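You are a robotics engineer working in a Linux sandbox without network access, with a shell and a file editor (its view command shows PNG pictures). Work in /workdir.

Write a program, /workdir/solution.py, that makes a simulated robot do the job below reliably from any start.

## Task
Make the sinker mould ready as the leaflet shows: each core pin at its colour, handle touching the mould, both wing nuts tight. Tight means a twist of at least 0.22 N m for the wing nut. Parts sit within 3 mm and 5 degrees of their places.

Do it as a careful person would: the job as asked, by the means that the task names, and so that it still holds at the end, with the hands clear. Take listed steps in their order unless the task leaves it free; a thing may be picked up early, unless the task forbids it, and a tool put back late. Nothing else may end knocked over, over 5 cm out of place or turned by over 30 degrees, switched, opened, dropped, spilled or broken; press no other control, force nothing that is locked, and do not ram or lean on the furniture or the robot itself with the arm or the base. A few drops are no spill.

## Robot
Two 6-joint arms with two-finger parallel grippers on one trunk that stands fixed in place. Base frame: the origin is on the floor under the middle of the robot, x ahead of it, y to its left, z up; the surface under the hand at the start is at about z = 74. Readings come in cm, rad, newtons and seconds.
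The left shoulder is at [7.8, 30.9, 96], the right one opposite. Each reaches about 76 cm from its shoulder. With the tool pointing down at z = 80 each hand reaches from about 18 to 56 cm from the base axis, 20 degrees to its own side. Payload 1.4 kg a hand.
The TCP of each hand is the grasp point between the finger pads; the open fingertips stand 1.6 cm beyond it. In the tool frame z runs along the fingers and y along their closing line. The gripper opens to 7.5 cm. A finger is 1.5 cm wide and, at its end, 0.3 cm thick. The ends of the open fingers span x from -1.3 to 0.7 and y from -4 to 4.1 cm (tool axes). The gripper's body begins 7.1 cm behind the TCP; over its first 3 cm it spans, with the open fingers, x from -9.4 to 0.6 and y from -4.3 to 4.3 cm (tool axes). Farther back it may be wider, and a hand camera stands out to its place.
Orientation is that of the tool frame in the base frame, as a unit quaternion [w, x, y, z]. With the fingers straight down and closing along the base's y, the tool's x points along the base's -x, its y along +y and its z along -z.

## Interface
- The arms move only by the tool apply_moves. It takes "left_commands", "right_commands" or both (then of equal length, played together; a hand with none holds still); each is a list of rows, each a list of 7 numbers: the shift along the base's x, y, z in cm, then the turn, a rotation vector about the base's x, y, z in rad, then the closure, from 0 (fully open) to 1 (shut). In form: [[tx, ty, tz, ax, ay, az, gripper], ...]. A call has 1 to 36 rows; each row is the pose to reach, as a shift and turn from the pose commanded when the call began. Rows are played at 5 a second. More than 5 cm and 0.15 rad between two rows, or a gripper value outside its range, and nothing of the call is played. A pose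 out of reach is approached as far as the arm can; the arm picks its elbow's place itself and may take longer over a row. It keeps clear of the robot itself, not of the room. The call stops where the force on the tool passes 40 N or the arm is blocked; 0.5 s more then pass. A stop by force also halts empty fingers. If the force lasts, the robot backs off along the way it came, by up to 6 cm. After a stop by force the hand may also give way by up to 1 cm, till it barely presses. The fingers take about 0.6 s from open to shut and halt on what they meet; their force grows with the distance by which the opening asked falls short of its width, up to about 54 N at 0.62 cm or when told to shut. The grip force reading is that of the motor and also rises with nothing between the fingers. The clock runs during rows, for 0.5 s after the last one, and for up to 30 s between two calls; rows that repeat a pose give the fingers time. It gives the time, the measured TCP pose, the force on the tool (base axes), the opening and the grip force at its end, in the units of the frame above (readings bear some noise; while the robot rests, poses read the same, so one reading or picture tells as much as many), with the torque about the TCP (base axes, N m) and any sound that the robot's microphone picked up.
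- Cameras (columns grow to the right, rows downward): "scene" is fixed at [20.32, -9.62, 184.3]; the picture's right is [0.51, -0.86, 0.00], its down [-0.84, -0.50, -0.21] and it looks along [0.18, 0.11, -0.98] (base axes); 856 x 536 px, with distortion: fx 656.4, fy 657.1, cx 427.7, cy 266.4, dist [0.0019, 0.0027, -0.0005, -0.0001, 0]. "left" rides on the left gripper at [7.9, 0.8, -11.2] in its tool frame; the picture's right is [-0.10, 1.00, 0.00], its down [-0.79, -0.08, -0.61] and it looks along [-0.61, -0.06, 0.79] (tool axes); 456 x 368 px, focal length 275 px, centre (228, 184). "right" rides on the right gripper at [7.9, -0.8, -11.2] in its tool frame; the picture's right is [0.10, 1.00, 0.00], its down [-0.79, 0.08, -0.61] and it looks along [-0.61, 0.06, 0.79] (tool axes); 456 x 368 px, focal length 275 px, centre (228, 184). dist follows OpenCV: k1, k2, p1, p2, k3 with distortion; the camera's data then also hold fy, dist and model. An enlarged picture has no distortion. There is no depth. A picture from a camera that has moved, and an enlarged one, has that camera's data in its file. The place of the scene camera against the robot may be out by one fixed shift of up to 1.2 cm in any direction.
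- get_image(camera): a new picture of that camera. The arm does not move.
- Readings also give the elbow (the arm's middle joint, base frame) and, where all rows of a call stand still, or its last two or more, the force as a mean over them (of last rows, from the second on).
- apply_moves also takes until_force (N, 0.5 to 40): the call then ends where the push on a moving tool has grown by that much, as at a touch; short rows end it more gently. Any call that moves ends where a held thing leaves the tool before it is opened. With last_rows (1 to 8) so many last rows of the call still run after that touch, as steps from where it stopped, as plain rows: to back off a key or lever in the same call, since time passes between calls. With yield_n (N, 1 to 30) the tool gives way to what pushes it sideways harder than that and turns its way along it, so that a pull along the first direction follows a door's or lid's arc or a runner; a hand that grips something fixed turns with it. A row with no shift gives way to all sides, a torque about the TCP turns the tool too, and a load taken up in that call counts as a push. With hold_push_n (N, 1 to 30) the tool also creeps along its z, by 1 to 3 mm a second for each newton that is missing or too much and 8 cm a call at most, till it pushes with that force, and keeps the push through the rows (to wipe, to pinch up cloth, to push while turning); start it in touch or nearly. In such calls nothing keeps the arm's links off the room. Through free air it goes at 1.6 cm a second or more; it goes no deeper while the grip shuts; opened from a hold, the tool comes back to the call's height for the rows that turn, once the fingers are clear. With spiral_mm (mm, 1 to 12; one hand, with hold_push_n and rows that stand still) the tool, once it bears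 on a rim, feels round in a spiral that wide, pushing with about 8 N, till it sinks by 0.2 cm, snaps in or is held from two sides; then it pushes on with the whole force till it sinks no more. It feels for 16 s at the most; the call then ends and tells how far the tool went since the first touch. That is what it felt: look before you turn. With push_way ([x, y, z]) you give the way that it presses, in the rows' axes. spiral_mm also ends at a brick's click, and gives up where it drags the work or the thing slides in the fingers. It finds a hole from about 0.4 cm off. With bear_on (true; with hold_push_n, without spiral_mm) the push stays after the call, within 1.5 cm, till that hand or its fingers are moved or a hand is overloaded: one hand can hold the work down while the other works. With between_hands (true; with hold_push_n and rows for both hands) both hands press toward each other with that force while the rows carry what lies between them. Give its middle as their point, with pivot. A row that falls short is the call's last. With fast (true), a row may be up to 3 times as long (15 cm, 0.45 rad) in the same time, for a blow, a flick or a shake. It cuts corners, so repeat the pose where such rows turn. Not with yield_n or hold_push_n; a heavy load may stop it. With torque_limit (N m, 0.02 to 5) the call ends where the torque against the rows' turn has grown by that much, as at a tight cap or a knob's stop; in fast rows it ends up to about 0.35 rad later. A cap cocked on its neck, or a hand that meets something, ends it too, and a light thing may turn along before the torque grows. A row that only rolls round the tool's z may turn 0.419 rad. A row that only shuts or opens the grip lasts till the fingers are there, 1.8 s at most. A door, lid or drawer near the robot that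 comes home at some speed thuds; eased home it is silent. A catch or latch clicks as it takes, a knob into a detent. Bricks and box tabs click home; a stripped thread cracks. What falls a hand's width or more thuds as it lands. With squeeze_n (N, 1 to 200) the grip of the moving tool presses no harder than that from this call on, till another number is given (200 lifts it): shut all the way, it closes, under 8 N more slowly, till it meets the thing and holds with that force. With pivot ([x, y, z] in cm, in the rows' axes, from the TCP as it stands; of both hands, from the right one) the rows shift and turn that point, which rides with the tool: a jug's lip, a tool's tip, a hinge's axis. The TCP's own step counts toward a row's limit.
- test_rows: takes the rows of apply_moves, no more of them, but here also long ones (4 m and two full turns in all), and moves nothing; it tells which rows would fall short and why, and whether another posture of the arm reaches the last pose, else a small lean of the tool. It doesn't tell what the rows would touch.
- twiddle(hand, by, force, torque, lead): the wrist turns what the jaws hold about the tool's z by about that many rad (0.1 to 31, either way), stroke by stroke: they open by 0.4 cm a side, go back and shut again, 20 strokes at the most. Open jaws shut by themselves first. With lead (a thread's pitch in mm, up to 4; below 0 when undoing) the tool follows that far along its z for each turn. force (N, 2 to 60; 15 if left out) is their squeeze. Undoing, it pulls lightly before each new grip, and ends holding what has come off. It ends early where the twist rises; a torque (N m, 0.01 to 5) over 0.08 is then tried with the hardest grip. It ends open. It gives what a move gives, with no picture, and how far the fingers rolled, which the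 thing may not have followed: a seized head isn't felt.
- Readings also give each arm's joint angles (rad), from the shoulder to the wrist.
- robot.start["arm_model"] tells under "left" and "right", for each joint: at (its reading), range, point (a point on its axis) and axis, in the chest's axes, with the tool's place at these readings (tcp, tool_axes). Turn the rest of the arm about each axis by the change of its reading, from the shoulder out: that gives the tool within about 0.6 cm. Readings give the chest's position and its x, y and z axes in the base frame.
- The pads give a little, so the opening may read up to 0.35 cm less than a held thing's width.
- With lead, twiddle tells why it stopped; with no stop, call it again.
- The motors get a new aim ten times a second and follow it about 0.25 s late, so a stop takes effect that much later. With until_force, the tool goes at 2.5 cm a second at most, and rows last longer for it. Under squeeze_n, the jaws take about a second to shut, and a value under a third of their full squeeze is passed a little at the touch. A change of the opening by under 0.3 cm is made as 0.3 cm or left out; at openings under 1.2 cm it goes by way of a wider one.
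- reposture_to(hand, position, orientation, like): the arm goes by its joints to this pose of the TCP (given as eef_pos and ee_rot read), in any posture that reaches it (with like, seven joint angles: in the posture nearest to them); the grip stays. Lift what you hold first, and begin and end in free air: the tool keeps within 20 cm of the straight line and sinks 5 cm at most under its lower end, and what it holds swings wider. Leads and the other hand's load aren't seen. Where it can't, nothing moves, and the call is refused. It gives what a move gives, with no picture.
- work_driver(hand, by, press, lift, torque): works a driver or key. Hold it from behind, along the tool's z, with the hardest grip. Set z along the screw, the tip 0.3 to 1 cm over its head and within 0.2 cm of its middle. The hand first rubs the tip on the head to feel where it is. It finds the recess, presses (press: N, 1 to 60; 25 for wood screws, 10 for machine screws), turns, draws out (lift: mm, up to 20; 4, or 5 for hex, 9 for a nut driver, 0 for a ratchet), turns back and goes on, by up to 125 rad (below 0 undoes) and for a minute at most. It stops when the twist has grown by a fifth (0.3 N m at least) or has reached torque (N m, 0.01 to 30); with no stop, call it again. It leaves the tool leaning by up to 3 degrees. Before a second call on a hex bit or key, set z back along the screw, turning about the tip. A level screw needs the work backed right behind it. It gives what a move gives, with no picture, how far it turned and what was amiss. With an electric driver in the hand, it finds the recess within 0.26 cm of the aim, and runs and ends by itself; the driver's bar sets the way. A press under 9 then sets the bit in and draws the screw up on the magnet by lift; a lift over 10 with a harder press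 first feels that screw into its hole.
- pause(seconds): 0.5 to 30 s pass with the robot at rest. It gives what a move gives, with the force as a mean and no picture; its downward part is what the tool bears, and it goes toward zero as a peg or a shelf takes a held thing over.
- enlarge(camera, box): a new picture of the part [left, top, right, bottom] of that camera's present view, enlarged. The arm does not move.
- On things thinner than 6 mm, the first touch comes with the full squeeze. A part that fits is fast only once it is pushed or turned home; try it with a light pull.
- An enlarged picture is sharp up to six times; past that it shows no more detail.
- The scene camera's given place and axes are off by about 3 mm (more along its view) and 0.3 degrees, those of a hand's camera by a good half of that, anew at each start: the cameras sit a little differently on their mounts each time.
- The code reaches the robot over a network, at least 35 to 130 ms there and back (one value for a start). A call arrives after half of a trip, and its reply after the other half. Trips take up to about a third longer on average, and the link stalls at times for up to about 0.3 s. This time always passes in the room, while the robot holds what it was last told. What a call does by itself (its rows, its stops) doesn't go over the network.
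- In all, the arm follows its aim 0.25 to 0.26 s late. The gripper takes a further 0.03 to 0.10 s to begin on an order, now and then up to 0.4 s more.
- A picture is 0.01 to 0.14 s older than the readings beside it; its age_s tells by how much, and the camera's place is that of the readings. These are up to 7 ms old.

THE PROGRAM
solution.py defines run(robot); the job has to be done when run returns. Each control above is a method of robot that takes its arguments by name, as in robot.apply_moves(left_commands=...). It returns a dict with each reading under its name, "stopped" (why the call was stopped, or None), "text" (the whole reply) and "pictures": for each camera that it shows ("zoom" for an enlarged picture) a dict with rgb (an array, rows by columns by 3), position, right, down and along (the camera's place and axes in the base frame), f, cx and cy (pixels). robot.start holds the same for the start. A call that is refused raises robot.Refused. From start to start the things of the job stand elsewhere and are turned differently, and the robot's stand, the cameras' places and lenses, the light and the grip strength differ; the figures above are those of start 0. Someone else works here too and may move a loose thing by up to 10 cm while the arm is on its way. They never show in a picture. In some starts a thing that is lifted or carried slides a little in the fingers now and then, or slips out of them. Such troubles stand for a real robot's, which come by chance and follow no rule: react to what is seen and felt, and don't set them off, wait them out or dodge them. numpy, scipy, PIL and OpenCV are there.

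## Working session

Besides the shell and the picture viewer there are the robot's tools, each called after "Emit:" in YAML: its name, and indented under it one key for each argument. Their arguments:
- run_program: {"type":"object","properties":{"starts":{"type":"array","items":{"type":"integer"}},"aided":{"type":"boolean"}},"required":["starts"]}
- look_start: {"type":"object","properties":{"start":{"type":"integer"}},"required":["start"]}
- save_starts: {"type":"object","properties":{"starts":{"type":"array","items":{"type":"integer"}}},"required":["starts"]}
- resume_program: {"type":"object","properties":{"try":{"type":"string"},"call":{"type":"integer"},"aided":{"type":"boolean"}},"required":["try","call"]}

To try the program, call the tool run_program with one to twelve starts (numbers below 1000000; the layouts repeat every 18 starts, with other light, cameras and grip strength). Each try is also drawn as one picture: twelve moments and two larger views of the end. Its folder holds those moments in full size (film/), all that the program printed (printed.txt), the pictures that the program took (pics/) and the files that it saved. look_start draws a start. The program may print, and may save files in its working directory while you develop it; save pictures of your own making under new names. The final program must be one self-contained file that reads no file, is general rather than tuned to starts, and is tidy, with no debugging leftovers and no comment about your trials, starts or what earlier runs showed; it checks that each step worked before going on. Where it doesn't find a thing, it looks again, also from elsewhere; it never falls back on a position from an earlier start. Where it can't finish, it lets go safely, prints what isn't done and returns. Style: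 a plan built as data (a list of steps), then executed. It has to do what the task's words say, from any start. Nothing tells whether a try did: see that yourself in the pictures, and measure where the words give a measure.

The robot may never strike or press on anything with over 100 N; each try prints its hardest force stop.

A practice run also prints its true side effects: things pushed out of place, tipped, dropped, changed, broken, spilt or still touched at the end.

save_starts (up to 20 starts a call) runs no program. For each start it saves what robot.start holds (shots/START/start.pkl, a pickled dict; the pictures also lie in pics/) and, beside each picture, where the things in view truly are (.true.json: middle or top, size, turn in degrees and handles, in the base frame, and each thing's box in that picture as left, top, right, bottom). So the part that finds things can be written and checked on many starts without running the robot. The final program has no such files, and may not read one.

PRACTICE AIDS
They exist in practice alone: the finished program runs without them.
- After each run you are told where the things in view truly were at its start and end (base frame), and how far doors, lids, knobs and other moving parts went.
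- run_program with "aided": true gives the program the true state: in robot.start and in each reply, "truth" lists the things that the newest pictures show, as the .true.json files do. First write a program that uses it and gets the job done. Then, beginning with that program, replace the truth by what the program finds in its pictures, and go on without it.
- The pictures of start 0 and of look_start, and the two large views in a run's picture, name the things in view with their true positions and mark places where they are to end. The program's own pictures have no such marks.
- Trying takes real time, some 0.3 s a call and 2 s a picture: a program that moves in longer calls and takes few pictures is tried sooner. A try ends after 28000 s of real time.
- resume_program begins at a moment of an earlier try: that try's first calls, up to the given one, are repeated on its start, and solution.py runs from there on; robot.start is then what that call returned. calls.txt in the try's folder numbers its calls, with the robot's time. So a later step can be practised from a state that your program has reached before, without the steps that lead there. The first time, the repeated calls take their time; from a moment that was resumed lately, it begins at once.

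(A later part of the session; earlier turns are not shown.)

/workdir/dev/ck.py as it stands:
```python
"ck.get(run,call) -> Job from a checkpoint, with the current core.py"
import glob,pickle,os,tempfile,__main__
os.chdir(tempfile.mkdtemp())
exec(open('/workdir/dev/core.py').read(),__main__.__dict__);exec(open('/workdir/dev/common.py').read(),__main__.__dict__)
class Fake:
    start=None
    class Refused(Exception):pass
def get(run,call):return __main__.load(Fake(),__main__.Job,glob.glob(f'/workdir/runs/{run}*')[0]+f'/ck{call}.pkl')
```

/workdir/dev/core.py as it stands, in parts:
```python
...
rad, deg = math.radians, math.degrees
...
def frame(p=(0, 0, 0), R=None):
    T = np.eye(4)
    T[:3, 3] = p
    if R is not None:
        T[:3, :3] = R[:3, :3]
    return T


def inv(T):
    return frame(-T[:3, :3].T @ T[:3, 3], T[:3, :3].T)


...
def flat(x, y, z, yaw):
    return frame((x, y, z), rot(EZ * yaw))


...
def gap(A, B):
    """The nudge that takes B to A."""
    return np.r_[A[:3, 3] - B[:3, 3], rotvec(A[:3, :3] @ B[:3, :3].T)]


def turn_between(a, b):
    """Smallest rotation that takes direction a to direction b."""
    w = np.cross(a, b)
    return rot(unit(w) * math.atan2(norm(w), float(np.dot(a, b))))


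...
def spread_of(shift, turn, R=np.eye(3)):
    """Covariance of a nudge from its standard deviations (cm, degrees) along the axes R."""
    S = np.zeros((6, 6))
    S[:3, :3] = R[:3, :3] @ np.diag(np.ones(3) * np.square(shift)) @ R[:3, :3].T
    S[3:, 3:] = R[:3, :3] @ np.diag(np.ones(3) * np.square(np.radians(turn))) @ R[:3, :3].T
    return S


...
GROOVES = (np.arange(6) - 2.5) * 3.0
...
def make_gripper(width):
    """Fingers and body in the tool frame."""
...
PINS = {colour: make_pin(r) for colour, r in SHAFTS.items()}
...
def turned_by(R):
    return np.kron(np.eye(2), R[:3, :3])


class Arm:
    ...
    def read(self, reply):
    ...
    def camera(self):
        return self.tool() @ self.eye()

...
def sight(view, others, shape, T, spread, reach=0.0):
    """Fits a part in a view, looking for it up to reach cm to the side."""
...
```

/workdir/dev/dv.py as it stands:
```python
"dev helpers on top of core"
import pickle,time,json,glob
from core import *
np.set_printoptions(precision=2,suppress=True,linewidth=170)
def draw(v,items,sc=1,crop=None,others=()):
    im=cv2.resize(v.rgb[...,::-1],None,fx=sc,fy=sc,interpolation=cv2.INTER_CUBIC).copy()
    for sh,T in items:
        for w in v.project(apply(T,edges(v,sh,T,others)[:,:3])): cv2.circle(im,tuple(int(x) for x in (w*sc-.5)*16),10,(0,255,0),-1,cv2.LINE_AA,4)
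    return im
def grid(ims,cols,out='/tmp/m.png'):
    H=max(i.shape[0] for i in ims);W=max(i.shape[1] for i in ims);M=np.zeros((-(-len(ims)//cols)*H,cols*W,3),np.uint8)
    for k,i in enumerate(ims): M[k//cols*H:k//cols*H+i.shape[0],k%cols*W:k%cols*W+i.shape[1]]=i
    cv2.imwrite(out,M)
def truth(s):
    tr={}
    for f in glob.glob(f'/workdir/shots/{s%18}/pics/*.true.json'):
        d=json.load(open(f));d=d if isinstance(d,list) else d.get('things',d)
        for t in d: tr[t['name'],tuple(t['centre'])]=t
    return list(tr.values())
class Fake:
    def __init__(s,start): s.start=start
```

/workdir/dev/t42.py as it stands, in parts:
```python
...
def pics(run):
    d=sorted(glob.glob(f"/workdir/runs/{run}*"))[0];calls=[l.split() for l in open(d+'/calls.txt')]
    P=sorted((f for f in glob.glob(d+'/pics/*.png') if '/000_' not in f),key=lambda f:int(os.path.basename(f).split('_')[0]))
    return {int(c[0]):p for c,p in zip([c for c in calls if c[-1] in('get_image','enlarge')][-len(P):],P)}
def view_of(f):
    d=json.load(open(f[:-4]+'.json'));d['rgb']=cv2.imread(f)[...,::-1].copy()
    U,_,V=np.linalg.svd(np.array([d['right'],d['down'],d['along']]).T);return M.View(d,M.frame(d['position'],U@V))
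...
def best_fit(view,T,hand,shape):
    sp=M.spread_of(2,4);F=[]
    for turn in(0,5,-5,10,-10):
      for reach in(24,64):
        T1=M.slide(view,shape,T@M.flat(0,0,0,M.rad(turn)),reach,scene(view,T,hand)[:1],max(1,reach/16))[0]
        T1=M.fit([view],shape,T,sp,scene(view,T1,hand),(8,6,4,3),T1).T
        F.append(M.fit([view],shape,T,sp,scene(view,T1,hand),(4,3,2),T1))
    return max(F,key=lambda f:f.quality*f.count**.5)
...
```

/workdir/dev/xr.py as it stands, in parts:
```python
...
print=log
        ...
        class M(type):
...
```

Emit:
run_program:
  starts: [553,555,552,548,546,571,573,547,541,543,566,557]
  aided: false

```text
start 553: the program ran to its end; ended at 2227 s after 1726 calls; force stops 0; side effects: none; picture: runs/066_start553/film.png
truly, at the start (base frame, cm): sinker mould middle [61.6, -11.3, 77.1], turned -88.0 degrees; blue core pin middle [59.8, 21.9, 76.8], turned -89.0 degrees; red core pin middle [59.7, 25.5, 76.8], turned -89.0 degrees; yellow core pin middle [59.6, 29.1, 76.8], turned -89.0 degrees; red core pin middle [60.0, 11.1, 76.8], turned -89.0 degrees; blue core pin middle [59.8, 18.3, 76.8], turned -89.0 degrees; yellow core pin middle [59.9, 14.7, 76.8], turned -89.0 degrees; brass dowel middle [68.2, 24.3, 76.6], turned 91.0 degrees; brass dowel middle [47.3, 14.0, 75.4], turned -101.0 degrees; mould top middle [65.7, -42.8, 76.9], turned -91.0 degrees; thick washer middle [56.9, -32.6, 76.1], turned 89.0 degrees; thick washer middle [56.8, -37.6, 76.1], turned 89.0 degrees; wing nut middle [48.8, -41.7, 75.0], turned -166.0 degrees; wing nut middle [52.8, -55.3, 76.2], turned -88.0 degrees; clamp board middle [61.2, -42.7, 75.2], turned -91.0 degrees; pin board middle [61.1, 20.1, 75.5],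 turned -89.0 degrees
truly, at the end (base frame, cm): sinker mould middle [60.6, -10.5, 77.1], turned -86.0 degrees; blue core pin middle [61.9, -14.9, 77.0], turned -86.0 degrees; red core pin middle [61.2, -6.0, 77.0], turned -86.0 degrees; yellow core pin middle [61.4, -9.0, 77.0], turned -86.0 degrees; red core pin middle [61.6, -11.9, 77.0], turned -86.0 degrees; blue core pin middle [60.9, -3.0, 77.0], turned -85.0 degrees; yellow core pin middle [62.1, -17.9, 77.0], turned -86.0 degrees; brass dowel middle [65.1, -20.0, 76.8], turned 38.0 degrees; mould top middle [62.8, -10.4, 77.7], turned -86.0 degrees; thick washer middle [61.2, 0.9, 78.6], turned 125.0 degrees; thick washer middle [62.9, -21.8, 78.6], turned 96.0 degrees; wing nut middle [61.3, 0.9, 79.8], turned -180.0 degrees; wing nut middle [63.0, -21.8, 79.8], turned -24.0 degrees; clamp board middle [59.8, -42.6, 75.2], turned -87.0 degrees
calls 1726 real 1240 s cpu 83
[1726 1240s] The mould is ready.

start 555: the program ran to its end; ended at 2015 s after 1556 calls; force stops 0; side effects: none; picture: runs/066_start555/film.png
truly, at the start (base frame, cm): sinker mould middle [55.1, 1.2, 77.1], turned -92.0 degrees; blue core pin middle [54.6, 34.9, 76.8], turned -113.0 degrees; red core pin middle [56.0, 38.2, 76.8], turned -113.0 degrees; yellow core pin middle [57.4, 41.5, 76.8], turned -113.0 degrees; red core pin middle [50.4, 24.9, 76.8], turned -113.0 degrees; blue core pin middle [53.2, 31.5, 76.8], turned -113.0 degrees; yellow core pin middle [51.8, 28.2, 76.8], turned -113.0 degrees; brass dowel middle [63.3, 33.6, 76.6], turned 67.0 degrees; brass dowel middle [41.1, 14.3, 75.4], turned -88.0 degrees; mould top middle [63.5, -28.5, 76.9], turned -89.0 degrees; thick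 washer middle [54.3, -18.7, 76.1], turned 91.0 degrees; thick washer middle [54.4, -23.7, 76.1], turned 91.0 degrees; wing nut middle [47.9, -26.3, 74.9], turned 81.0 degrees; wing nut middle [51.7, -47.7, 75.0], turned 60.0 degrees; pin board middle [55.1, 32.7, 75.5], turned -113.0 degrees; clamp board middle [59.0, -28.6, 75.2], turned -89.0 degrees
truly, at the end (base frame, cm): sinker mould middle [54.6, 0.9, 77.1], turned -82.0 degrees; blue core pin middle [56.1, -3.5, 77.0], turned -83.0 degrees; red core pin middle [55.7, -0.5, 77.0], turned -83.0 degrees; yellow core pin middle [56.5, -6.5, 77.0], turned -83.0 degrees; red core pin middle [54.9, 5.4, 77.0], turned -82.0 degrees; blue core pin middle [54.5, 8.4, 77.0], turned -82.0 degrees; yellow core pin middle [55.3, 2.4, 77.0], turned -83.0 degrees; brass dowel middle [59.6, -8.4, 76.8], turned 19.0 degrees; mould top middle [56.8, 1.1, 77.7], turned -82.0 degrees; thick washer middle [54.5, 12.3, 78.6], turned 127.0 degrees; thick washer middle [57.6, -10.3, 78.6], turned 98.0 degrees; wing nut middle [57.6, -10.2, 79.8], turned 37.0 degrees; wing nut middle [54.6, 12.3, 79.8], turned 48.0 degrees; pin board middle [55.1, 32.7, 75.5], turned -113.0 degrees; clamp board middle [59.0, -28.6, 75.2], turned -89.0 degrees
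calls 1556 real 1153 s cpu 70
[1556 1153s] The mould is ready.

start 552: the program ran to its end; ended at 1955 s after 1434 calls; force stops 0; side effects: none; picture: runs/066_start552/film.png
truly, at the start (base frame, cm): sinker mould middle [55.6, -0.5, 77.1], turned -90.0 degrees; blue core pin middle [55.9, 33.2, 76.8], turned -86.0 degrees; red core pin middle [55.7, 36.8, 76.8], turned -86.0 degrees; yellow core pin middle [55.4, 40.4, 76.8], turned -86.0 degrees; red core pin middle [56.7, 22.4, 76.8], turned -86.0 degrees; blue core pin middle [56.2, 29.6, 76.8], turned -86.0 degrees; yellow core pin middle [56.4, 26.0, 76.8], turned -86.0 degrees; brass dowel middle [64.3, 36.0, 76.6], turned 94.0 degrees; brass dowel middle [65.5, -5.5, 75.4], turned 73.0 degrees; mould top middle [60.1, -34.2, 76.9], turned -86.0 degrees; thick washer middle [50.4, -24.8, 76.1], turned 94.0 degrees; thick washer middle [50.8, -29.8, 76.1], turned 94.0 degrees; wing nut middle [45.9, -36.3, 75.3], turned 19.0 degrees; wing nut middle [51.9, -39.6, 76.2], turned 70.0 degrees; clamp board middle [55.6, -34.5, 75.2], turned -86.0 degrees; pin board middle [57.4, 31.5, 75.5], turned -86.0 degrees
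truly, at the end (base frame, cm): sinker mould middle [54.5, -0.3, 77.1], turned -93.0 degrees; blue core pin middle [55.8, 7.1, 77.0], turned -93.0 degrees; red core pin middle [55.3, -1.8, 77.0], turned -93.0 degrees; yellow core pin middle [54.9, -7.8, 77.0], turned -94.0 degrees; red core pin middle [55.6, 4.1, 77.0], turned -93.0 degrees; blue core pin middle [55.1, -4.8, 77.0], turned -94.0 degrees; yellow core pin middle [55.5, 1.1, 77.0], turned -93.0 degrees; brass dowel middle [58.8, 9.2, 76.8], turned 30.0 degrees; brass dowel middle [57.6, -10.3, 76.8], turned 8.0 degrees; mould top middle [56.7, -0.4, 77.7], turned -93.0 degrees; thick washer middle [56.6, 10.9, 78.6], turned 133.0 degrees; thick washer middle [55.3, -11.8, 78.6], turned 86.0 degrees; wing nut middle [55.3, -11.8, 79.8], turned 71.0 degrees; wing nut middle [56.6, 11.0, 79.8], turned 24.0 degrees; clamp board middle [55.6, -34.4, 75.2], turned -86.0 degrees; pin board middle [57.4, 31.5, 75.5], turned -86.0 degrees
calls 1434 real 1080 s cpu 64
[1434 1080s] The mould is ready.

start 548: the program ran to its end; ended at 2238 s after 1599 calls; force stops 0; side effects: none; picture: runs/066_start548/film.png
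truly, at the start (base frame, cm): sinker mould middle [54.5, 4.5, 77.1], turned -93.0 degrees; blue core pin middle [53.5, 39.1, 76.8], turned -88.0 degrees; red core pin middle [53.4, 42.7, 76.8], turned -88.0 degrees; yellow core pin middle [53.3, 46.3, 76.8], turned -88.0 degrees; red core pin middle [53.8, 28.3, 76.8], turned -88.0 degrees; blue core pin middle [53.6, 35.5, 76.8], turned -88.0 degrees; yellow core pin middle [53.7, 31.9, 76.8], turned -88.0 degrees; brass dowel middle [61.9, 41.6, 76.6], turned 92.0 degrees; brass dowel middle [64.6, 9.2, 75.4], turned -52.0 degrees; mould top middle [56.1, -27.7, 76.9], turned -65.0 degrees; thick washer middle [43.7, -22.5, 76.1], turned 115.0 degrees; thick washer middle [45.9, -27.0, 76.1], turned 115.0 degrees; wing nut middle [47.5, -32.9, 76.2], turned -54.0 degrees; wing nut middle [52.3, -47.3, 74.8], turned -170.0 degrees; clamp board middle [52.1, -29.6, 75.2], turned -65.0 degrees; pin board middle [54.9, 37.4, 75.5], turned -88.0 degrees
truly, at the end (base frame, cm): sinker mould middle [53.2, 4.9, 77.1], turned -90.0 degrees; blue core pin middle [54.1, 12.4, 77.0], turned -90.0 degrees; red core pin middle [54.1, 3.4, 77.0], turned -90.0 degrees; yellow core pin middle [54.1, -2.6, 77.0], turned -90.0 degrees; red core pin middle [54.1, 9.4, 77.0], turned -90.0 degrees; blue core pin middle [54.1, 0.4, 77.0], turned -90.0 degrees; yellow core pin middle [54.1, 6.4, 77.0], turned -90.0 degrees; brass dowel middle [56.9, -4.9, 76.8], turned -79.0 degrees; mould top middle [55.4, 4.9, 77.7], turned -90.0 degrees; thick washer middle [54.6, -6.6, 78.6], turned 89.0 degrees; thick washer middle [54.7, 16.2, 78.6], turned 150.0 degrees; wing nut middle [54.7, 16.3, 79.8], turned 13.0 degrees; wing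 nut middle [54.7, -6.5, 79.8], turned -62.0 degrees; pin board middle [54.9, 37.4, 75.5], turned -88.0 degrees; clamp board middle [52.1, -29.6, 75.2], turned -65.0 degrees
calls 1599 real 1236 s cpu 88
[1599 1236s] The mould is ready.

start 546: the program ran to its end; ended at 1976 s after 1481 calls; force stops 0; side effects: none; picture: runs/066_start546/film.png
truly, at the start (base frame, cm): sinker mould middle [52.8, 0.0, 77.1], turned -89.0 degrees; blue core pin middle [55.4, 32.2, 76.8], turned -87.0 degrees; red core pin middle [55.2, 35.8, 76.8], turned -87.0 degrees; yellow core pin middle [54.9, 39.4, 76.8], turned -87.0 degrees; red core pin middle [56.0, 21.4, 76.8], turned -87.0 degrees; blue core pin middle [55.6, 28.6, 76.8], turned -87.0 degrees; yellow core pin middle [55.8, 25.0, 76.8], turned -87.0 degrees; brass dowel middle [63.7, 34.9, 76.6], turned 93.0 degrees; brass dowel middle [45.0, 42.7, 75.4], turned 4.0 degrees; mould top middle [59.7, -32.3, 76.9], turned -82.0 degrees; thick washer middle [49.4, -23.5, 76.1], turned 98.0 degrees; thick washer middle [50.1, -28.5, 76.1], turned 98.0 degrees; wing nut middle [44.8, -33.5, 75.0], turned 52.0 degrees; wing nut middle [53.9, -38.4, 76.2], turned 130.0 degrees; clamp board middle [55.2, -32.9, 75.2], turned -82.0 degrees; pin board middle [56.8, 30.5, 75.5], turned -87.0 degrees
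truly, at the end (base frame, cm): sinker mould middle [53.0, 0.2, 77.1], turned -92.0 degrees; blue core pin middle [53.7, -4.3, 77.0], turned -92.0 degrees; red core pin middle [53.9, -1.3, 77.0], turned -92.0 degrees; yellow core pin middle [53.6, -7.3, 77.0], turned -92.0 degrees; red core pin middle [54.1, 4.6, 77.0], turned -92.0 degrees; blue core pin middle [54.1, 7.7, 77.0], turned -92.0 degrees; yellow core pin middle [53.9, 1.7, 77.0], turned -92.0 degrees; brass dowel middle [56.4, -9.7, 76.8], turned 55.0 degrees; brass dowel middle [57.0, 9.9, 76.8], turned 32.0 degrees; mould top middle [55.2, 0.1, 77.7], turned -92.0 degrees; thick washer middle [54.8, 11.5, 78.6], turned 135.0 degrees; thick washer middle [54.2, -11.3, 78.6], turned 74.0 degrees; wing nut middle [54.2, -11.2, 79.8], turned 11.0 degrees; wing nut middle [54.9, 11.6, 79.8], turned -166.0 degrees; clamp board middle [55.2, -32.9, 75.2], turned -82.0 degrees; pin board middle [56.8, 30.5, 75.5], turned -87.0 degrees
calls 1481 real 1123 s cpu 71
[1481 1123s] The mould is ready.

start 571: the program ran to its end; ended at 2417 s after 1715 calls; force stops 0; side effects: none; picture: runs/066_start571/film.png
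truly, at the start (base frame, cm): sinker mould middle [61.6, -11.3, 77.1], turned -88.0 degrees; blue core pin middle [59.8, 21.9, 76.8], turned -89.0 degrees; red core pin middle [59.7, 25.5, 76.8], turned -89.0 degrees; yellow core pin middle [59.6, 29.1, 76.8], turned -89.0 degrees; red core pin middle [60.0, 11.1, 76.8], turned -89.0 degrees; blue core pin middle [59.8, 18.3, 76.8], turned -89.0 degrees; yellow core pin middle [59.9, 14.7, 76.8], turned -89.0 degrees; brass dowel middle [68.2, 24.3, 76.6], turned 91.0 degrees; brass dowel middle [47.3, 14.0, 75.4], turned -101.0 degrees; mould top middle [65.7, -42.8, 76.9], turned -91.0 degrees; thick washer middle [56.9, -32.6, 76.1], turned 89.0 degrees; thick washer middle [56.8, -37.6, 76.1], turned 89.0 degrees; wing nut middle [48.8, -41.7, 75.0], turned -166.0 degrees; wing nut middle [52.8, -55.3, 76.2], turned -88.0 degrees; clamp board middle [61.2, -42.7, 75.2], turned -91.0 degrees; pin board middle [61.1, 20.1, 75.5], turned -89.0 degrees
truly, at the end (base frame, cm): sinker mould middle [61.9, -10.4, 77.1], turned -94.0 degrees; blue core pin middle [63.3, -2.9, 77.0], turned -94.0 degrees; red core pin middle [63.1, -5.9, 77.0], turned -94.0 degrees; yellow core pin middle [62.8, -8.9, 77.0], turned -94.0 degrees; red core pin middle [62.6, -11.9, 77.0], turned -94.0 degrees; blue core pin middle [62.4, -14.9, 77.0], turned -95.0 degrees; yellow core pin middle [62.2, -17.9, 77.0], turned -95.0 degrees; brass dowel middle [64.8, -20.4, 76.8], turned 29.0 degrees; mould top middle [64.0, -10.5, 77.7], turned -94.0 degrees; thick washer middle [64.2, 0.9, 78.6], turned 119.0 degrees; thick washer middle [62.4, -21.8, 78.6], turned 99.0 degrees; wing nut middle [64.2, 0.9, 79.8], turned 173.0 degrees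; wing nut middle [62.5, -21.8, 79.8], turned -31.0 degrees; clamp board middle [60.3, -42.9, 75.2], turned -87.0 degrees
calls 1715 real 1275 s cpu 93
[1715 1275s] The mould is ready.

start 573: the program ran to its end; ended at 2101 s after 1593 calls; force stops 0; side effects: none; picture: runs/066_start573/film.png
truly, at the start (base frame, cm): sinker mould middle [55.1, 1.2, 77.1], turned -92.0 degrees; blue core pin middle [54.6, 34.9, 76.8], turned -113.0 degrees; red core pin middle [56.0, 38.2, 76.8], turned -113.0 degrees; yellow core pin middle [57.4, 41.5, 76.8], turned -113.0 degrees; red core pin middle [50.4, 24.9, 76.8], turned -113.0 degrees; blue core pin middle [53.2, 31.5, 76.8], turned -113.0 degrees; yellow core pin middle [51.8, 28.2, 76.8], turned -113.0 degrees; brass dowel middle [63.3, 33.6, 76.6], turned 67.0 degrees; brass dowel middle [41.1, 14.3, 75.4], turned -88.0 degrees; mould top middle [63.5, -28.5, 76.9], turned -89.0 degrees; thick washer middle [54.3, -18.7, 76.1], turned 91.0 degrees; thick washer middle [54.4, -23.7, 76.1], turned 91.0 degrees; wing nut middle [47.9, -26.3, 74.9], turned 81.0 degrees; wing nut middle [51.7, -47.7, 75.0], turned 60.0 degrees; pin board middle [55.1, 32.7, 75.5], turned -113.0 degrees; clamp board middle [59.0, -28.6, 75.2], turned -89.0 degrees
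truly, at the end (base frame, cm): sinker mould middle [54.0, 0.5, 77.1], turned -94.0 degrees; yellow core pin middle [54.4, -7.0, 77.0], turned -94.0 degrees; blue core pin middle [54.6, -4.0, 77.0], turned -94.0 degrees; brass dowel middle [57.1, -9.5, 76.8], turned 7.0 degrees; mould top middle [56.2, 0.4, 77.7], turned -94.0 degrees; thick washer middle [54.7, -11.1, 78.6], turned 85.0 degrees; wing nut middle [54.8, -11.0, 79.8], turned 28.0 degrees; pin board middle [55.1, 32.7, 75.5], turned -113.0 degrees; clamp board middle [59.0, -28.6, 75.2], turned -89.0 degrees
calls 1593 real 1160 s cpu 70
[1593 1160s] The mould is ready.

start 547: the program ran to its end; ended at 2110 s after 1528 calls; force stops 0; side effects: none; picture: runs/066_start547/film.png
truly, at the start (base frame, cm): sinker mould middle [49.8, -0.6, 77.1], turned -83.0 degrees; blue core pin middle [57.3, 35.3, 76.8], turned -94.0 degrees; red core pin middle [57.5, 38.9, 76.8], turned -94.0 degrees; yellow core pin middle [57.8, 42.5, 76.8], turned -94.0 degrees; red core pin middle [56.6, 24.6, 76.8], turned -94.0 degrees; blue core pin middle [57.1, 31.7, 76.8], turned -94.0 degrees; yellow core pin middle [56.8, 28.2, 76.8], turned -94.0 degrees; brass dowel middle [65.9, 36.9, 76.6], turned 86.0 degrees; brass dowel middle [62.4, 45.1, 76.6], turned -152.0 degrees; mould top middle [61.6, -33.3, 76.9], turned -86.0 degrees; thick washer middle [51.9, -23.9, 76.1], turned 94.0 degrees; thick washer middle [52.3, -28.9, 76.1], turned 94.0 degrees; wing nut middle [42.9, -33.9, 75.0], turned -44.0 degrees; wing nut middle [51.7, -41.3, 76.2], turned 143.0 degrees; clamp board middle [57.1, -33.6, 75.2], turned -86.0 degrees; pin board middle [58.5, 33.4, 75.5], turned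 -94.0 degrees
truly, at the end (base frame, cm): sinker mould middle [49.1, -0.8, 77.1], turned -81.0 degrees; blue core pin middle [50.6, -5.2, 77.0], turned -81.0 degrees; yellow core pin middle [51.1, -8.1, 77.0], turned -81.0 degrees; brass dowel middle [54.2, -10.0, 76.8], turned 42.0 degrees; mould top middle [51.2, -0.5, 77.7], turned -81.0 degrees; thick washer middle [48.9, 10.6, 78.6], turned 144.0 degrees; thick washer middle [52.3, -11.9, 78.6], turned 112.0 degrees; wing nut middle [52.3, -11.9, 79.8], turned 35.0 degrees; wing nut middle [48.9, 10.7, 79.8], turned -164.0 degrees; clamp board middle [57.1, -33.6, 75.2], turned -86.0 degrees; pin board middle [58.5, 33.4, 75.5], turned -94.0 degrees
calls 1528 real 1152 s cpu 72
[1528 1152s] The mould is ready.

start 541: the program ran to its end; ended at 2096 s after 1597 calls; force stops 0; side effects: none; picture: runs/066_start541/film.png
truly, at the start (base frame, cm): sinker mould middle [48.6, 6.0, 77.1], turned -89.0 degrees; blue core pin middle [50.8, 36.5, 76.8], turned -84.0 degrees; red core pin middle [50.4, 40.1, 76.8], turned -84.0 degrees; yellow core pin middle [50.1, 43.7, 76.8], turned -84.0 degrees; red core pin middle [51.9, 25.8, 76.8], turned -84.0 degrees; blue core pin middle [51.2, 33.0, 76.8], turned -84.0 degrees; yellow core pin middle [51.5, 29.4, 76.8], turned -84.0 degrees; brass dowel middle [59.0, 39.6, 76.6], turned 96.0 degrees; brass dowel middle [45.7, 52.2, 75.4], turned 143.0 degrees; mould top middle [58.4, -25.6, 76.9], turned -95.0 degrees; thick washer middle [50.3, -14.8, 76.1], turned 85.0 degrees; thick washer middle [49.9, -19.8, 76.1], turned 85.0 degrees; wing nut middle [36.2, -24.3, 75.0], turned -13.0 degrees; wing nut middle [46.3, -40.5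, 74.8], turned -8.0 degrees; pin board middle [52.3, 34.9, 75.5], turned -84.0 degrees; clamp board middle [53.9, -25.2, 75.2], turned -95.0 degrees
truly, at the end (base frame, cm): sinker mould middle [49.3, 6.0, 77.1], turned -86.0 degrees; blue core pin middle [49.6, 13.5, 77.0], turned -86.0 degrees; red core pin middle [50.3, 4.6, 77.0], turned -86.0 degrees; yellow core pin middle [50.1, 7.6, 77.0], turned -86.0 degrees; red core pin middle [49.9, 10.6, 77.0], turned -86.0 degrees; blue core pin middle [50.5, 1.6, 77.0], turned -86.0 degrees; yellow core pin middle [50.7, -1.4, 77.0], turned -86.0 degrees; brass dowel middle [53.7, -3.5, 76.8], turned 38.0 degrees; brass dowel middle [52.3, 16.0, 76.8], turned 61.0 degrees; mould top middle [51.4, 6.2, 77.7], turned -86.0 degrees; thick washer middle [51.6, -5.3, 78.6], turned 47.0 degrees; thick washer middle [50.0, 17.4, 78.6], turned 125.0 degrees; wing nut middle [50.0, 17.5, 79.8], turned 17.0 degrees; wing nut middle [51.6, -5.3, 79.8], turned 154.0 degrees; pin board middle [52.3, 34.9, 75.5], turned -84.0 degrees; clamp board middle [53.9, -25.2, 75.2], turned -95.0 degrees
calls 1597 real 1202 s cpu 95
[1597 1202s] The mould is ready.

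start 543: the program ran to its end; ended at 1829 s after 1397 calls; force stops 0; side effects: none; picture: runs/066_start543/film.png
truly, at the start (base frame, cm): sinker mould middle [44.0, -5.6, 77.1], turned -92.0 degrees; blue core pin middle [47.9, 30.2, 76.8], turned -95.0 degrees; red core pin middle [48.3, 33.8, 76.8], turned -95.0 degrees; yellow core pin middle [48.6, 37.4, 76.8], turned -95.0 degrees; red core pin middle [46.9, 19.5, 76.8], turned -95.0 degrees; blue core pin middle [47.6, 26.6, 76.8], turned -95.0 degrees; yellow core pin middle [47.3, 23.0, 76.8], turned -95.0 degrees; brass dowel middle [56.6, 31.6, 76.6], turned 85.0 degrees; brass dowel middle [60.7, 5.6, 75.4], turned 153.0 degrees; mould top middle [58.2, -38.5, 76.9], turned -99.0 degrees; thick washer middle [50.9, -27.2, 76.1], turned 81.0 degrees; thick washer middle [50.1, -32.1, 76.1], turned 81.0 degrees; wing nut middle [36.3, -36.3, 75.0], turned -153.0 degrees; wing nut middle [45.7, -51.4, 75.3], turned 81.0 degrees; pin board middle [49.1, 28.3, 75.5], turned -95.0 degrees; clamp board middle [53.7, -37.8, 75.2], turned -99.0 degrees
truly, at the end (base frame, cm): sinker mould middle [44.0, -5.7, 77.1], turned -92.0 degrees; blue core pin middle [45.2, 1.8, 77.0], turned -92.0 degrees; red core pin middle [44.8, -7.2, 77.0], turned -93.0 degrees; yellow core pin middle [44.5, -13.2, 77.0], turned -93.0 degrees; red core pin middle [45.0, -1.2, 77.0], turned -93.0 degrees; blue core pin middle [44.6, -10.2, 77.0], turned -93.0 degrees; yellow core pin middle [44.9, -4.2, 77.0], turned -93.0 degrees; brass dowel middle [48.2, 4.0, 76.8], turned 76.0 degrees; brass dowel middle [47.3, -15.6, 76.8], turned 144.0 degrees; mould top middle [46.2, -5.8, 77.7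], turned -93.0 degrees; thick washer middle [45.0, -17.1, 78.6], turned 58.0 degrees; thick washer middle [46.0, 5.6, 78.6], turned 120.0 degrees; wing nut middle [45.0, -17.1, 79.8], turned 179.0 degrees; wing nut middle [46.0, 5.7, 79.8], turned -171.0 degrees; clamp board middle [53.7, -37.8, 75.2], turned -99.0 degrees; pin board middle [49.1, 28.3, 75.5], turned -95.0 degrees
calls 1397 real 1049 s cpu 64
[1397 1049s] The mould is ready.

start 566: the program ran to its end; ended at 2295 s after 1689 calls; force stops 0; side effects: none; picture: runs/066_start566/film.png
truly, at the start (base frame, cm): sinker mould middle [54.5, 4.5, 77.1], turned -93.0 degrees; blue core pin middle [53.5, 39.1, 76.8], turned -88.0 degrees; red core pin middle [53.4, 42.7, 76.8], turned -88.0 degrees; yellow core pin middle [53.3, 46.3, 76.8], turned -88.0 degrees; red core pin middle [53.8, 28.3, 76.8], turned -88.0 degrees; blue core pin middle [53.6, 35.5, 76.8], turned -88.0 degrees; yellow core pin middle [53.7, 31.9, 76.8], turned -88.0 degrees; brass dowel middle [61.9, 41.6, 76.6], turned 92.0 degrees; brass dowel middle [64.6, 9.2, 75.4], turned -52.0 degrees; mould top middle [56.1, -27.7, 76.9], turned -65.0 degrees; thick washer middle [43.7, -22.5, 76.1], turned 115.0 degrees; thick washer middle [45.9, -27.0, 76.1], turned 115.0 degrees; wing nut middle [47.5, -32.9, 76.2], turned -54.0 degrees; wing nut middle [52.3, -47.3, 74.8], turned -170.0 degrees; clamp board middle [52.1, -29.6, 75.2], turned -65.0 degrees; pin board middle [54.9, 37.4, 75.5], turned -88.0 degrees
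truly, at the end (base frame, cm): sinker mould middle [54.0, 5.5, 77.1], turned -91.0 degrees; blue core pin middle [54.6, 13.1, 77.0], turned -91.0 degrees; red core pin middle [54.9, 4.0, 77.0], turned -91.0 degrees; yellow core pin middle [54.8, -1.9, 77.0], turned -91.0 degrees; red core pin middle [55.0, 10.0, 77.0], turned -91.0 degrees; blue core pin middle [54.8, 1.0, 77.0], turned -91.0 degrees; yellow core pin middle [54.9, 7.0, 77.0], turned -91.0 degrees; brass dowel middle [57.6, -4.3, 76.8], turned -80.0 degrees; mould top middle [56.2, 5.6, 77.7], turned -91.0 degrees; thick washer middle [55.7, 16.8, 78.6], turned 164.0 degrees; thick washer middle [55.3, -5.9, 78.6], turned 120.0 degrees; wing nut middle [55.7, 16.9, 79.8], turned 31.0 degrees; wing nut middle [55.3, -5.9, 79.8], turned 58.0 degrees; pin board middle [54.8, 37.3, 75.5], turned -88.0 degrees; clamp board middle [52.1, -29.6, 75.2], turned -65.0 degrees
calls 1689 real 1283 s cpu 88
[1689 1283s] Not done: blue pin in groove 1

start 557: the program ran to its end; ended at 1855 s after 1425 calls; force stops 0; side effects: none; picture: runs/066_start557/film.png
truly, at the start (base frame, cm): sinker mould middle [45.5, 6.0, 77.1], turned -92.0 degrees; blue core pin middle [49.9, 39.7, 76.8], turned -83.0 degrees; red core pin middle [49.5, 43.3, 76.8], turned -83.0 degrees; yellow core pin middle [49.1, 46.9, 76.8], turned -83.0 degrees; red core pin middle [51.3, 29.0, 76.8], turned -83.0 degrees; blue core pin middle [50.4, 36.2, 76.8], turned -83.0 degrees; yellow core pin middle [50.8, 32.6, 76.8], turned -83.0 degrees; brass dowel middle [58.1, 43.0, 76.6], turned 97.0 degrees; brass dowel middle [67.7, 31.2, 75.4], turned -142.0 degrees; mould top middle [53.6, -27.3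, 76.9], turned -95.0 degrees; thick washer middle [45.4, -16.6, 76.1], turned 85.0 degrees; thick washer middle [45.0, -21.6, 76.1], turned 85.0 degrees; wing nut middle [39.1, -26.8, 75.0], turned 50.0 degrees; wing nut middle [38.1, -39.8, 74.9], turned -66.0 degrees; pin board middle [51.5, 38.1, 75.5], turned -83.0 degrees; clamp board middle [49.1, -27.0, 75.2], turned -95.0 degrees
truly, at the end (base frame, cm): sinker mould middle [45.4, 6.0, 77.1], turned -92.0 degrees; blue core pin middle [46.1, 1.6, 77.0], turned -91.0 degrees; red core pin middle [46.2, 4.5, 77.0], turned -91.0 degrees; yellow core pin middle [46.3, 7.5, 77.0], turned -91.0 degrees; red core pin middle [46.4, 10.5, 77.0], turned -92.0 degrees; blue core pin middle [46.4, 13.5, 77.0], turned -91.0 degrees; yellow core pin middle [46.0, -1.4, 77.0], turned -91.0 degrees; brass dowel middle [49.4, 15.8, 76.8], turned 100.0 degrees; brass dowel middle [48.8, -3.8, 76.8], turned -173.0 degrees; mould top middle [47.5, 6.0, 77.7], turned -92.0 degrees; thick washer middle [47.2, 17.4, 78.6], turned 118.0 degrees; thick washer middle [46.6, -5.5, 78.6], turned 103.0 degrees; wing nut middle [47.3, 17.4, 79.8], turned 35.0 degrees; wing nut middle [46.6, -5.4, 79.8], turned -121.0 degrees; pin board middle [51.5, 38.1, 75.5], turned -83.0 degrees; clamp board middle [49.1, -27.0, 75.2], turned -94.0 degrees
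calls 1425 real 1067 s cpu 64
[1425 1067s] The mould is ready.
```

```bash
cd /workdir/dev; ./S 066_start566; grep -n "miss blue\|LOOKOVER" ../runs/066_start566/log.txt | cut -c1-150 | head -40; grep -c LOOKOVER ../runs/066*/log.txt
```

```text
== 066_start566 1689 calls 1283s
  (rec3) 119:mw (SURP3,drag3,check3) 188:ld 
  212 UNSETTLED grasp [ 0.06  0.01 -0.13] (0.1, 0.1)
   247:rd 
  265 UNSETTLED grasp [ 0.08 -0.02 -0.12] (0.1, 0.1)
  289 UNSETTLED align [ 0.07 -0.05  0.07] (0.05, 0.16)
   317:mw 317:1 
  334 UNSETTLED grasp [-0.01 -0.01 -0.14] (0.1, 0.1)
   367:2 422:3 
  440 UNSETTLED grasp [0.04 0.   0.12] (0.1, 0.1)
   469:4 
  487 UNSETTLED grasp [ 0.06 -0.02 -0.11] (0.1, 0.1)
   531:5 
  564 UNSETTLED align [-0.21  0.29 -0.43] (0.05, 0.16)
  576 UNSETTLED align [-0.21  0.21 -0.33] (0.05, 0.16)
  588 UNSETTLED align [-0.2   0.17 -0.32] (0.05, 0.16)
   614:6 
  633 UNSETTLED grasp [0.32 0.1  0.74] (0.1, 0.1)
  642 UNSETTLED grasp [ 0.07  0.02 -0.12] (0.1, 0.1)
   688:tw 688:to (SURP1,set_d1,regri1) 817:cb 817:lw 
  838 UNSETTLED grasp [-0.01  0.02 -0.11] (0.1, 0.1)
   870:rw 915:ln 
  978 UNSETTLED align [0.04 0.04 0.21] (0.06, 0.16)
   (touch1) 1015:rn (set_d1) 
  1066 UNSETTLED grasp [-0.03 -0.01 -0.13] (0.1, 0.1)
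   (set_d1) 1138:lnT (take_14,tq2) 1340:rnT (take_14,tq2) 1541:mi (SURP2,drag2,check2,rec1) 
  1637 last look: not as it should be: blue pin in groove 1
   1641:1 
  1641 blue pin in groove 1: the nut over it is screwed on
   1645:1 
  1645 blue pin in groove 1: the nut over it is screwed on
   (check1) 1657:1 
  1657 blue pin in groove 1: the nut over it is screwed on
   1661:1 
  1661 blue pin in groove 1: the nut over it is screwed on
   (check1) 1675:1 
  1675 blue pin in groove 1: the nut over it is screwed on
   1679:1 
  1679 blue pin in groove 1: the nut over it is screwed on
   1683:1 
  1683 blue pin in groove 1: the nut over it is screwed on
  1689 Not done: blue pin in groove 1
255:[367 317s] < miss blue pin [-0.04  0.03 -0.  ][-0.4  0.1 -0.2] [] 
407:[614 457s] < miss blue pin [0.03 0.01 0.  ][-0.4 -0.7  0. ] [] 
462:[695 503s] < miss blue pin [0.   0.01 0.  ][-0.4  0.3 -0.1] [] 
474:[699 504s] < miss blue pin [ 0.01 -0.02  0.03][-0.1  0.8  0. ] [] 
571:[809 604s] < miss blue pin None [] 
575:[812 605s] < miss blue pin [-0.02 -0.07 -0.01][-0.8 -0.1 -0.5] [] 
587:[816 606s] < miss blue pin [-0.01 -0.   -0.02][-0.8  0.2 -0.1] [] 
1022:[1587 1239s] < miss blue pin [ 0.02 -0.46 -0.02][-0.3  0.  -0.3] [] 
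1026:[1590 1241s] < miss blue pin [ 0.04 -0.47  0.01][ 0.7 -0.3  0.7] [] 
1030:[1593 1242s] < miss blue pin [-0.01 -0.44 -0.02][-0.3 -0.4 -0.4] [] 
1034:[1596 1243s] < miss blue pin [ 0.01 -0.49 -0.  ][-0.9 -0.6 -0.3] [] 
1052:[1609 1250s] < miss blue pin [-0.03 -0.02 -0.06][-0.4  0.4 -0.2] [] 
../runs/066_start541/log.txt:0
../runs/066_start543/log.txt:0
../runs/066_start546/log.txt:0
../runs/066_start547/log.txt:0
../runs/066_start548/log.txt:0
../runs/066_start552/log.txt:0
../runs/066_start553/log.txt:0
../runs/066_start555/log.txt:0
../runs/066_start557/log.txt:0
../runs/066_start566/log.txt:0
../runs/066_start571/log.txt:0
../runs/066_start573/log.txt:0
```

```bash
cd /workdir/dev; ./L 066_start566 1535 1600 | cut -c1-170 | head -50; tail -1 ../runs/066_start566/calls.txt; sed -n '817p;1138p;1340p;1541p;1587p' ../runs/066_start566/calls.txt; cat p92_nuts.py
```

```text
[1535 1191s] < miss washer None [] 
[1538 1192s] < miss washer None [] 
[1541 1194s] < miss washer None [] 
[1541 1194s] CHECKPOINT before mould in its place
[1556 1211s] SURPRISE slice(48, 51, None) [0.8  0.8  0.07]
[1556 1211s] < drag right mould [11.4 -2.8 -1. ] [ 6.13 -0.36  0.  ] play 1.0 lean 44 -> [51.46  3.27] -67 F [0.5 0.2 0.8] 
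[1561 1215s] < check_fixtures [51.34  5.12] -72.7 [] 
[1580 1235s] SURPRISE slice(48, 51, None) [0.8  0.8  0.07]
[1580 1235s] < drag left mould [-11.4  -2.8  -1. ] [ 8.22 -0.49  0.  ] play 0.9 lean 40 -> [56.65  3.19] -89 F [-2.1  1.2  0.3] 
[1585 1239s] < check_fixtures [56.52  5.57] -90.7 [] 
[1587 1239s] < miss blue pin [ 0.02 -0.46 -0.02][-0.3  0.  -0.3] [] 
[1590 1241s] < miss blue pin [ 0.04 -0.47  0.01][ 0.7 -0.3  0.7] [] 
[1593 1242s] < miss blue pin [-0.01 -0.44 -0.02][-0.3 -0.4 -0.4] [] 
[1596 1243s] < miss blue pin [ 0.01 -0.49 -0.  ][-0.9 -0.6 -0.3] [] 
1689 2294.9 s apply_moves
817 1002.0 s enlarge
1138 1364.6 s enlarge
1340 1738.9 s enlarge
1541 2102.3 s enlarge
1587 2173.2 s enlarge
# ---------------------------------------------------------------- screwing the wing nuts

NOTCH, PITCH = rad(6), 0.125
TWIST = 0.45


def nut_grip(at, heading, lean, tips):
    """The tool frame that holds an upright nut by its hub or across the tips of its wings."""
    return tool_for(at + (1.27 if tips else 0.7) * EZ, rot(EZ * heading)[:, 1], lean, 0.6 if tips else 0.42)


Stroke = namedtuple('Stroke', 'notches quarters lean')


class Wrench:
    """The strokes that an arm can make round a stud. A stroke begins with the hand so many quarter turns from the wings."""

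    def __init__(self, arm, at, things):
        self.arm, self.sweeps = arm, {}
        for lean in np.radians([0, 8, 15, 22, 28, 34, 40, 46]):
            grips = [nut_grip(at, k * NOTCH, lean, False) for k in range(60)]
            free = [strain(arm, T) < 3 + 4 * lean and clearance(T, 2.0, things) > 0.05 for T in grips]
            self.sweeps[lean] = [next(n for n in range(61) if n == 60 or not free[k - n]) - 1 for k in range(60)]

    def best(self, wings, enough=30):
        """The stroke from a heading of the wings that goes far enough, with an easy lean and by the hub if it can."""
        k = round(wings / NOTCH)
        strokes = [Stroke(sweeps[(k + 15 * quarters) % 60], quarters, lean) for lean, sweeps in self.sweeps.items() for quarters in range(4)]
        return max(strokes, key=lambda s: min(s.notches, enough) - 4 * abs(s.lean - rad(15)) - 2 * (s.quarters % 2))

    def worth(self):
        """The least number of notches to a stroke."""
        return min(self.best(k * NOTCH).notches for k in range(30))


class Fitter(Hands):
    """Screws nuts down."""

    def read_nut(self, arm, nut):
        """Measures the height and the heading of a nut on its stud. Tells whether it is there."""
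        view, others = self.close_up(arm, nut)
        spread = spread_of((0.02, 0.02, 0.12), (0.7, 0.7, 8)) + self.mould.doubt(arm, nut.middle())
        seen = sight(view, others, NUT, nut.T, spread, 0.3)
        if seen.quality < 0.8:
            tries = [sight(view, others, NUT, nut.T @ spin, spread + spread_of((0, 0, 0.25), 0), 0.4) for spin in SPINS[:12]]
            seen = max(tries, key=lambda s: s.quality * s.count)
        if seen.quality < 0.55:
            return False
        nut.put(self.mould, flat(*nut.T[:2, 3], (seen.T[2, 3] + nut.T[2, 3]) / 2, yaw_of(seen.T)), seen.spread)
        return True

    def take_hold(self, wrench, nut, enough):
        """Grips the nut, and gives the angle through which it can be turned from there."""
        arm, lift = wrench.arm, 0.0
        for _ in range(6):
            wings = yaw_of(nut.T)
            stroke = wrench.best(wings, enough)
            tips = stroke.quarters % 2
            width, heading = TIPS if tips else HUB, wings + stroke.quarters * math.pi / 2
            arm.closure = 1 - (width + 2.7) / JAWS
            self.travel(arm, shifted(nut_grip(nut.T[:3, 3], heading, stroke.lean, tips), 2.2 * EZ))
            self.look(arm, (nut.middle(), 9))
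            if not self.read_nut(arm, nut):
                raise Trouble('the nut is not on its stud')
            if abs(wrap(yaw_of(nut.T) - wings, math.pi)) > rad(6 if tips else 22):
                continue
            target = nut_grip(nut.T[:3, 3] + lift * EZ, heading, stroke.lean, tips)
            arm.line_to(shifted(target, 0.1 * EZ), 0.6)
            arm.settle(target, (0, 0, 1), 0.16, 0.14, 3)
            arm.grip(0)
            if -0.4 < arm.width - width < 0.2:
                return stroke.notches * NOTCH
            lift += 0.15 if arm.width > width else -0.15
            self.let_go(arm, width + 2.7)
        raise Trouble('the nut could not be gripped')

    def turn_nut(self, arm, nut, angle, pace):
        """Turns the gripped nut on by an angle. Tells whether the twist rose to its limit before that."""
        start, axis, n = arm.tool(), frame(nut.T[:3, 3]), int(angle / pace) + 1
        turns = [flat(0, 0, -PITCH * a / (2 * math.pi), -a) for a in np.linspace(0, angle, n + 1)[1:]]
        try:
            arm.follow([arm.joints_for(axis @ turn @ inv(axis) @ start) for turn in turns], free=False, torque_limit=TWIST)
            limited = False
        except Stopped as stop:
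            if 'torque' not in str(stop):
                raise
            limited = True
        done = max(0.0, angle + wrap(yaw_of(start @ inv(arm.tool())) - angle) - limited * rad(25))
        nut.put(self.mould, nut.T @ flat(0, 0, -PITCH * done / (2 * math.pi), -done), nut.spread)
        return limited

    def screw_down(self, nut, seat):
        """Turns a nut that is on its stud, stroke by stroke, till it is on its seat and twice stands up to the full twist."""
        wrench = max((Wrench(arm, seat[:3, 3], self.obstacles(nut)) for arm in self.arms.values()), key=Wrench.worth)
        if wrench.worth() < 4:
            raise Trouble('neither arm can reach round the nut')
        arm, limited, total = wrench.arm, 0, 0.0
        while total < 2 * math.pi * 1.5 / PITCH:
            angle = self.take_hold(wrench, nut, 12 if limited else 30)
            height, wings = nut.T[2, 3] - seat[2, 3], yaw_of(nut.T)
            limited = limited + 1 if self.turn_nut(arm, nut, angle, 0.12 if height > 0.1 else 0.07) else 0
            self.let_go(arm, arm.width + 2.8)
            total += max(angle, 1.0)
            if limited > 1:
                self.look(arm, (nut.middle(), 9))
                if self.read_nut(arm, nut) and abs(wrap(wings - yaw_of(nut.T), math.pi)) < rad(12):
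                    if height > 0.25:
                        raise Trouble('the nut is stuck above its seat')
                    return
        raise Trouble('the nut does not get tight')
```

```bash
cd /workdir/dev; cat > t47.py <<'EOF'
"how far pin i stands out, over the wide pictures of a try. t47.py try colour groove x y yaw from to"
import sys;A=sys.argv[1:];sys.argv=sys.argv[:1]
exec(open('/workdir/dev/t42.py').read())
P=pics(A[0]);shape=M.PINS[A[1]];seat=M.frame((M.GROOVES[int(A[2])-1],-2.8,0),M.turn_between(M.EZ,M.EY))
T=M.flat(float(A[3]),float(A[4]),77,M.rad(float(A[5])))
for c in sorted(P):
    if not int(A[6])<=c<=int(A[7]) or 'zoom' in P[c]:continue
    view=view_of(P[c]);hand=P[c].split('_')[-1][:-4];f=best_fit(view,T,hand,M.CLOSED_MOULD)
    if f.quality<.75:continue
    s=M.sight(view,[(M.make_gripper(4.),view.camera@M.inv(B.arms[hand].lens))],shape,f.T@seat,M.spread_of((.04,.4,.08),2,f.T),0)
    builtins.print(c,hand[0],round(f.quality,2),round(s.quality,2),s.count,(M.turned_by(f.T).T@M.gap(s.T,f.T@seat))[:3].round(2),flush=True)
EOF
grep "check_fixtures" ../runs/066_start566/log.txt | cut -c1-80; timeout 500 ./r t47.py 066_start566 blue 1 47.5 4.5 -91 800 1556
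```

```text
[141 190s] < check_fixtures [54.06  5.14] -82.0 [] 
[167 206s] < check_fixtures [48.35  4.39] -103.3 [] 
[188 218s] < check_fixtures [45.93  4.97] -93.6 [] 
[1561 1215s] < check_fixtures [51.34  5.12] -72.7 [] 
[1585 1239s] < check_fixtures [56.52  5.57] -90.7 [] 
[1657 1270s] < check_fixtures [56.55  5.49] -90.9 [] 
[1675 1278s] < check_fixtures [56.54  5.49] -90.9 [] 
804 l 0.84 0.72 13 [0.01 0.12 0.01]
806 l 0.93 0.38 18 [-0.   -0.15 -0.  ]
822 r 0.94 0.0 0 [0. 0. 0.]
825 r 0.98 0.0 0 [0. 0. 0.]
829 r 0.98 0.0 0 [0. 0. 0.]
841 r 0.98 0.0 0 [0. 0. 0.]
844 r 0.91 0.13 3 [-0.   -0.01  0.  ]
851 r 0.94 0.33 33 [ 0.01 -0.15 -0.05]
855 r 0.95 0.33 32 [ 0.01 -0.14 -0.05]
860 r 0.91 0.38 46 [ 0.02 -0.12 -0.07]
867 r 0.91 0.33 29 [-0.   -0.17  0.  ]
870 r 0.92 0.48 20 [-0.01 -0.18  0.02]
871 r 0.91 0.43 18 [-0.   -0.18  0.01]
889 r 0.89 0.0 0 [0. 0. 0.]
900 r 0.9 0.0 0 [0. 0. 0.]
915 r 0.9 0.33 14 [-0.01  0.46  0.03]
916 r 0.91 0.36 15 [-0.01  0.45  0.03]
921 l 0.77 0.51 35 [ 0.02 -0.19  0.02]
943 r 0.91 0.09 3 [-0.01 -0.03  0.02]
953 r 0.95 0.35 33 [ 0.01 -0.14 -0.05]
960 r 0.93 0.34 32 [ 0.01 -0.15 -0.04]
964 r 0.92 0.35 32 [ 0.01 -0.16 -0.04]
968 r 0.95 0.34 32 [ 0.01 -0.14 -0.05]
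981 r 0.93 0.34 32 [ 0.01 -0.14 -0.05]
984 r 0.93 0.36 34 [ 0.01 -0.14 -0.05]
995 r 0.96 0.36 33 [ 0.01 -0.15 -0.05]
1000 r 0.93 0.35 32 [ 0.01 -0.15 -0.05]
1005 r 0.95 0.37 43 [ 0.01 -0.14 -0.05]
1012 r 0.95 0.27 21 [-0.    0.3   0.01]
1016 r 0.95 0.28 20 [-0.   -0.17  0.01]
1019 r 0.86 0.23 11 [0.   0.44 0.  ]
1084 r 1.0 0.0 0 [0. 0. 0.]
1097 r 1.0 0.0 0 [0. 0. 0.]
1100 r 0.79 0.12 5 [ 0.01 -0.24 -0.03]
1105 r 0.84 0.0 0 [0. 0. 0.]
1109 r 0.84 0.0 0 [0. 0. 0.]
1113 r 0.82 0.0 0 [0. 0. 0.]
1119 r 0.81 0.0 0 [0. 0. 0.]
1126 r 0.76 0.0 0 [ 0.    0.01 -0.  ]
1131 r 0.86 0.27 12 [ 0.    0.41 -0.  ]
1134 r 0.82 0.12 1 [ 0.    0.01 -0.  ]
1137 r 0.76 0.05 2 [-0.01 -0.28  0.02]
1139 r 0.81 0.05 2 [-0.   -0.23 -0.  ]
1144 l 0.93 0.47 33 [ 0.01 -0.17  0.01]
1147 l 0.93 0.47 29 [ 0.05 -0.19  0.01]
1155 l 0.92 0.3 24 [ 0.01  0.24 -0.01]
1167 l 0.92 0.29 22 [ 0.02  0.29 -0.02]
1178 l 0.92 0.29 22 [-0.    0.28  0.  ]
1193 l 0.91 0.32 24 [ 0.01  0.29 -0.02]
1205 l 0.92 0.29 22 [ 0.01  0.28 -0.02]
1216 l 0.9 0.32 24 [ 0.02  0.27 -0.02]
1227 l 0.92 0.31 24 [ 0.02  0.28 -0.02]
1238 l 0.9 0.29 23 [ 0.01  0.26 -0.02]
1251 l 0.9 0.3 24 [ 0.02  0.26 -0.02]
1265 l 0.92 0.35 28 [ 0.01  0.25 -0.02]
1279 l 0.9 0.3 24 [ 0.01  0.24 -0.01]
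1291 l 0.91 0.32 26 [ 0.01  0.24 -0.01]
1303 l 0.91 0.38 30 [ 0.02 -0.16 -0.03]
1314 l 0.92 0.44 32 [ 0.   -0.16 -0.01]
1325 l 0.87 0.49 35 [ 0.06 -0.21  0.04]
1328 l 0.9 0.49 35 [ 0.07 -0.2   0.05]
1336 l 0.91 0.48 30 [ 0.06 -0.19  0.01]
1344 l 0.9 0.0 0 [0. 0. 0.]
1347 l 0.88 0.0 0 [0. 0. 0.]
1526 r 0.8 0.38 21 [ 0.01  0.4  -0.09]
1529 r 0.8 0.34 19 [ 0.01  0.41 -0.08]
1534 r 0.87 0.2 10 [0.  0.4 0. ]
1537 r 0.84 0.0 0 [-0.    0.01  0.  ]
1540 r 0.8 0.05 2 [-0.   -0.23  0.01]
1543 r 0.94 0.57 29 [ 0.   -0.15 -0.05]
```

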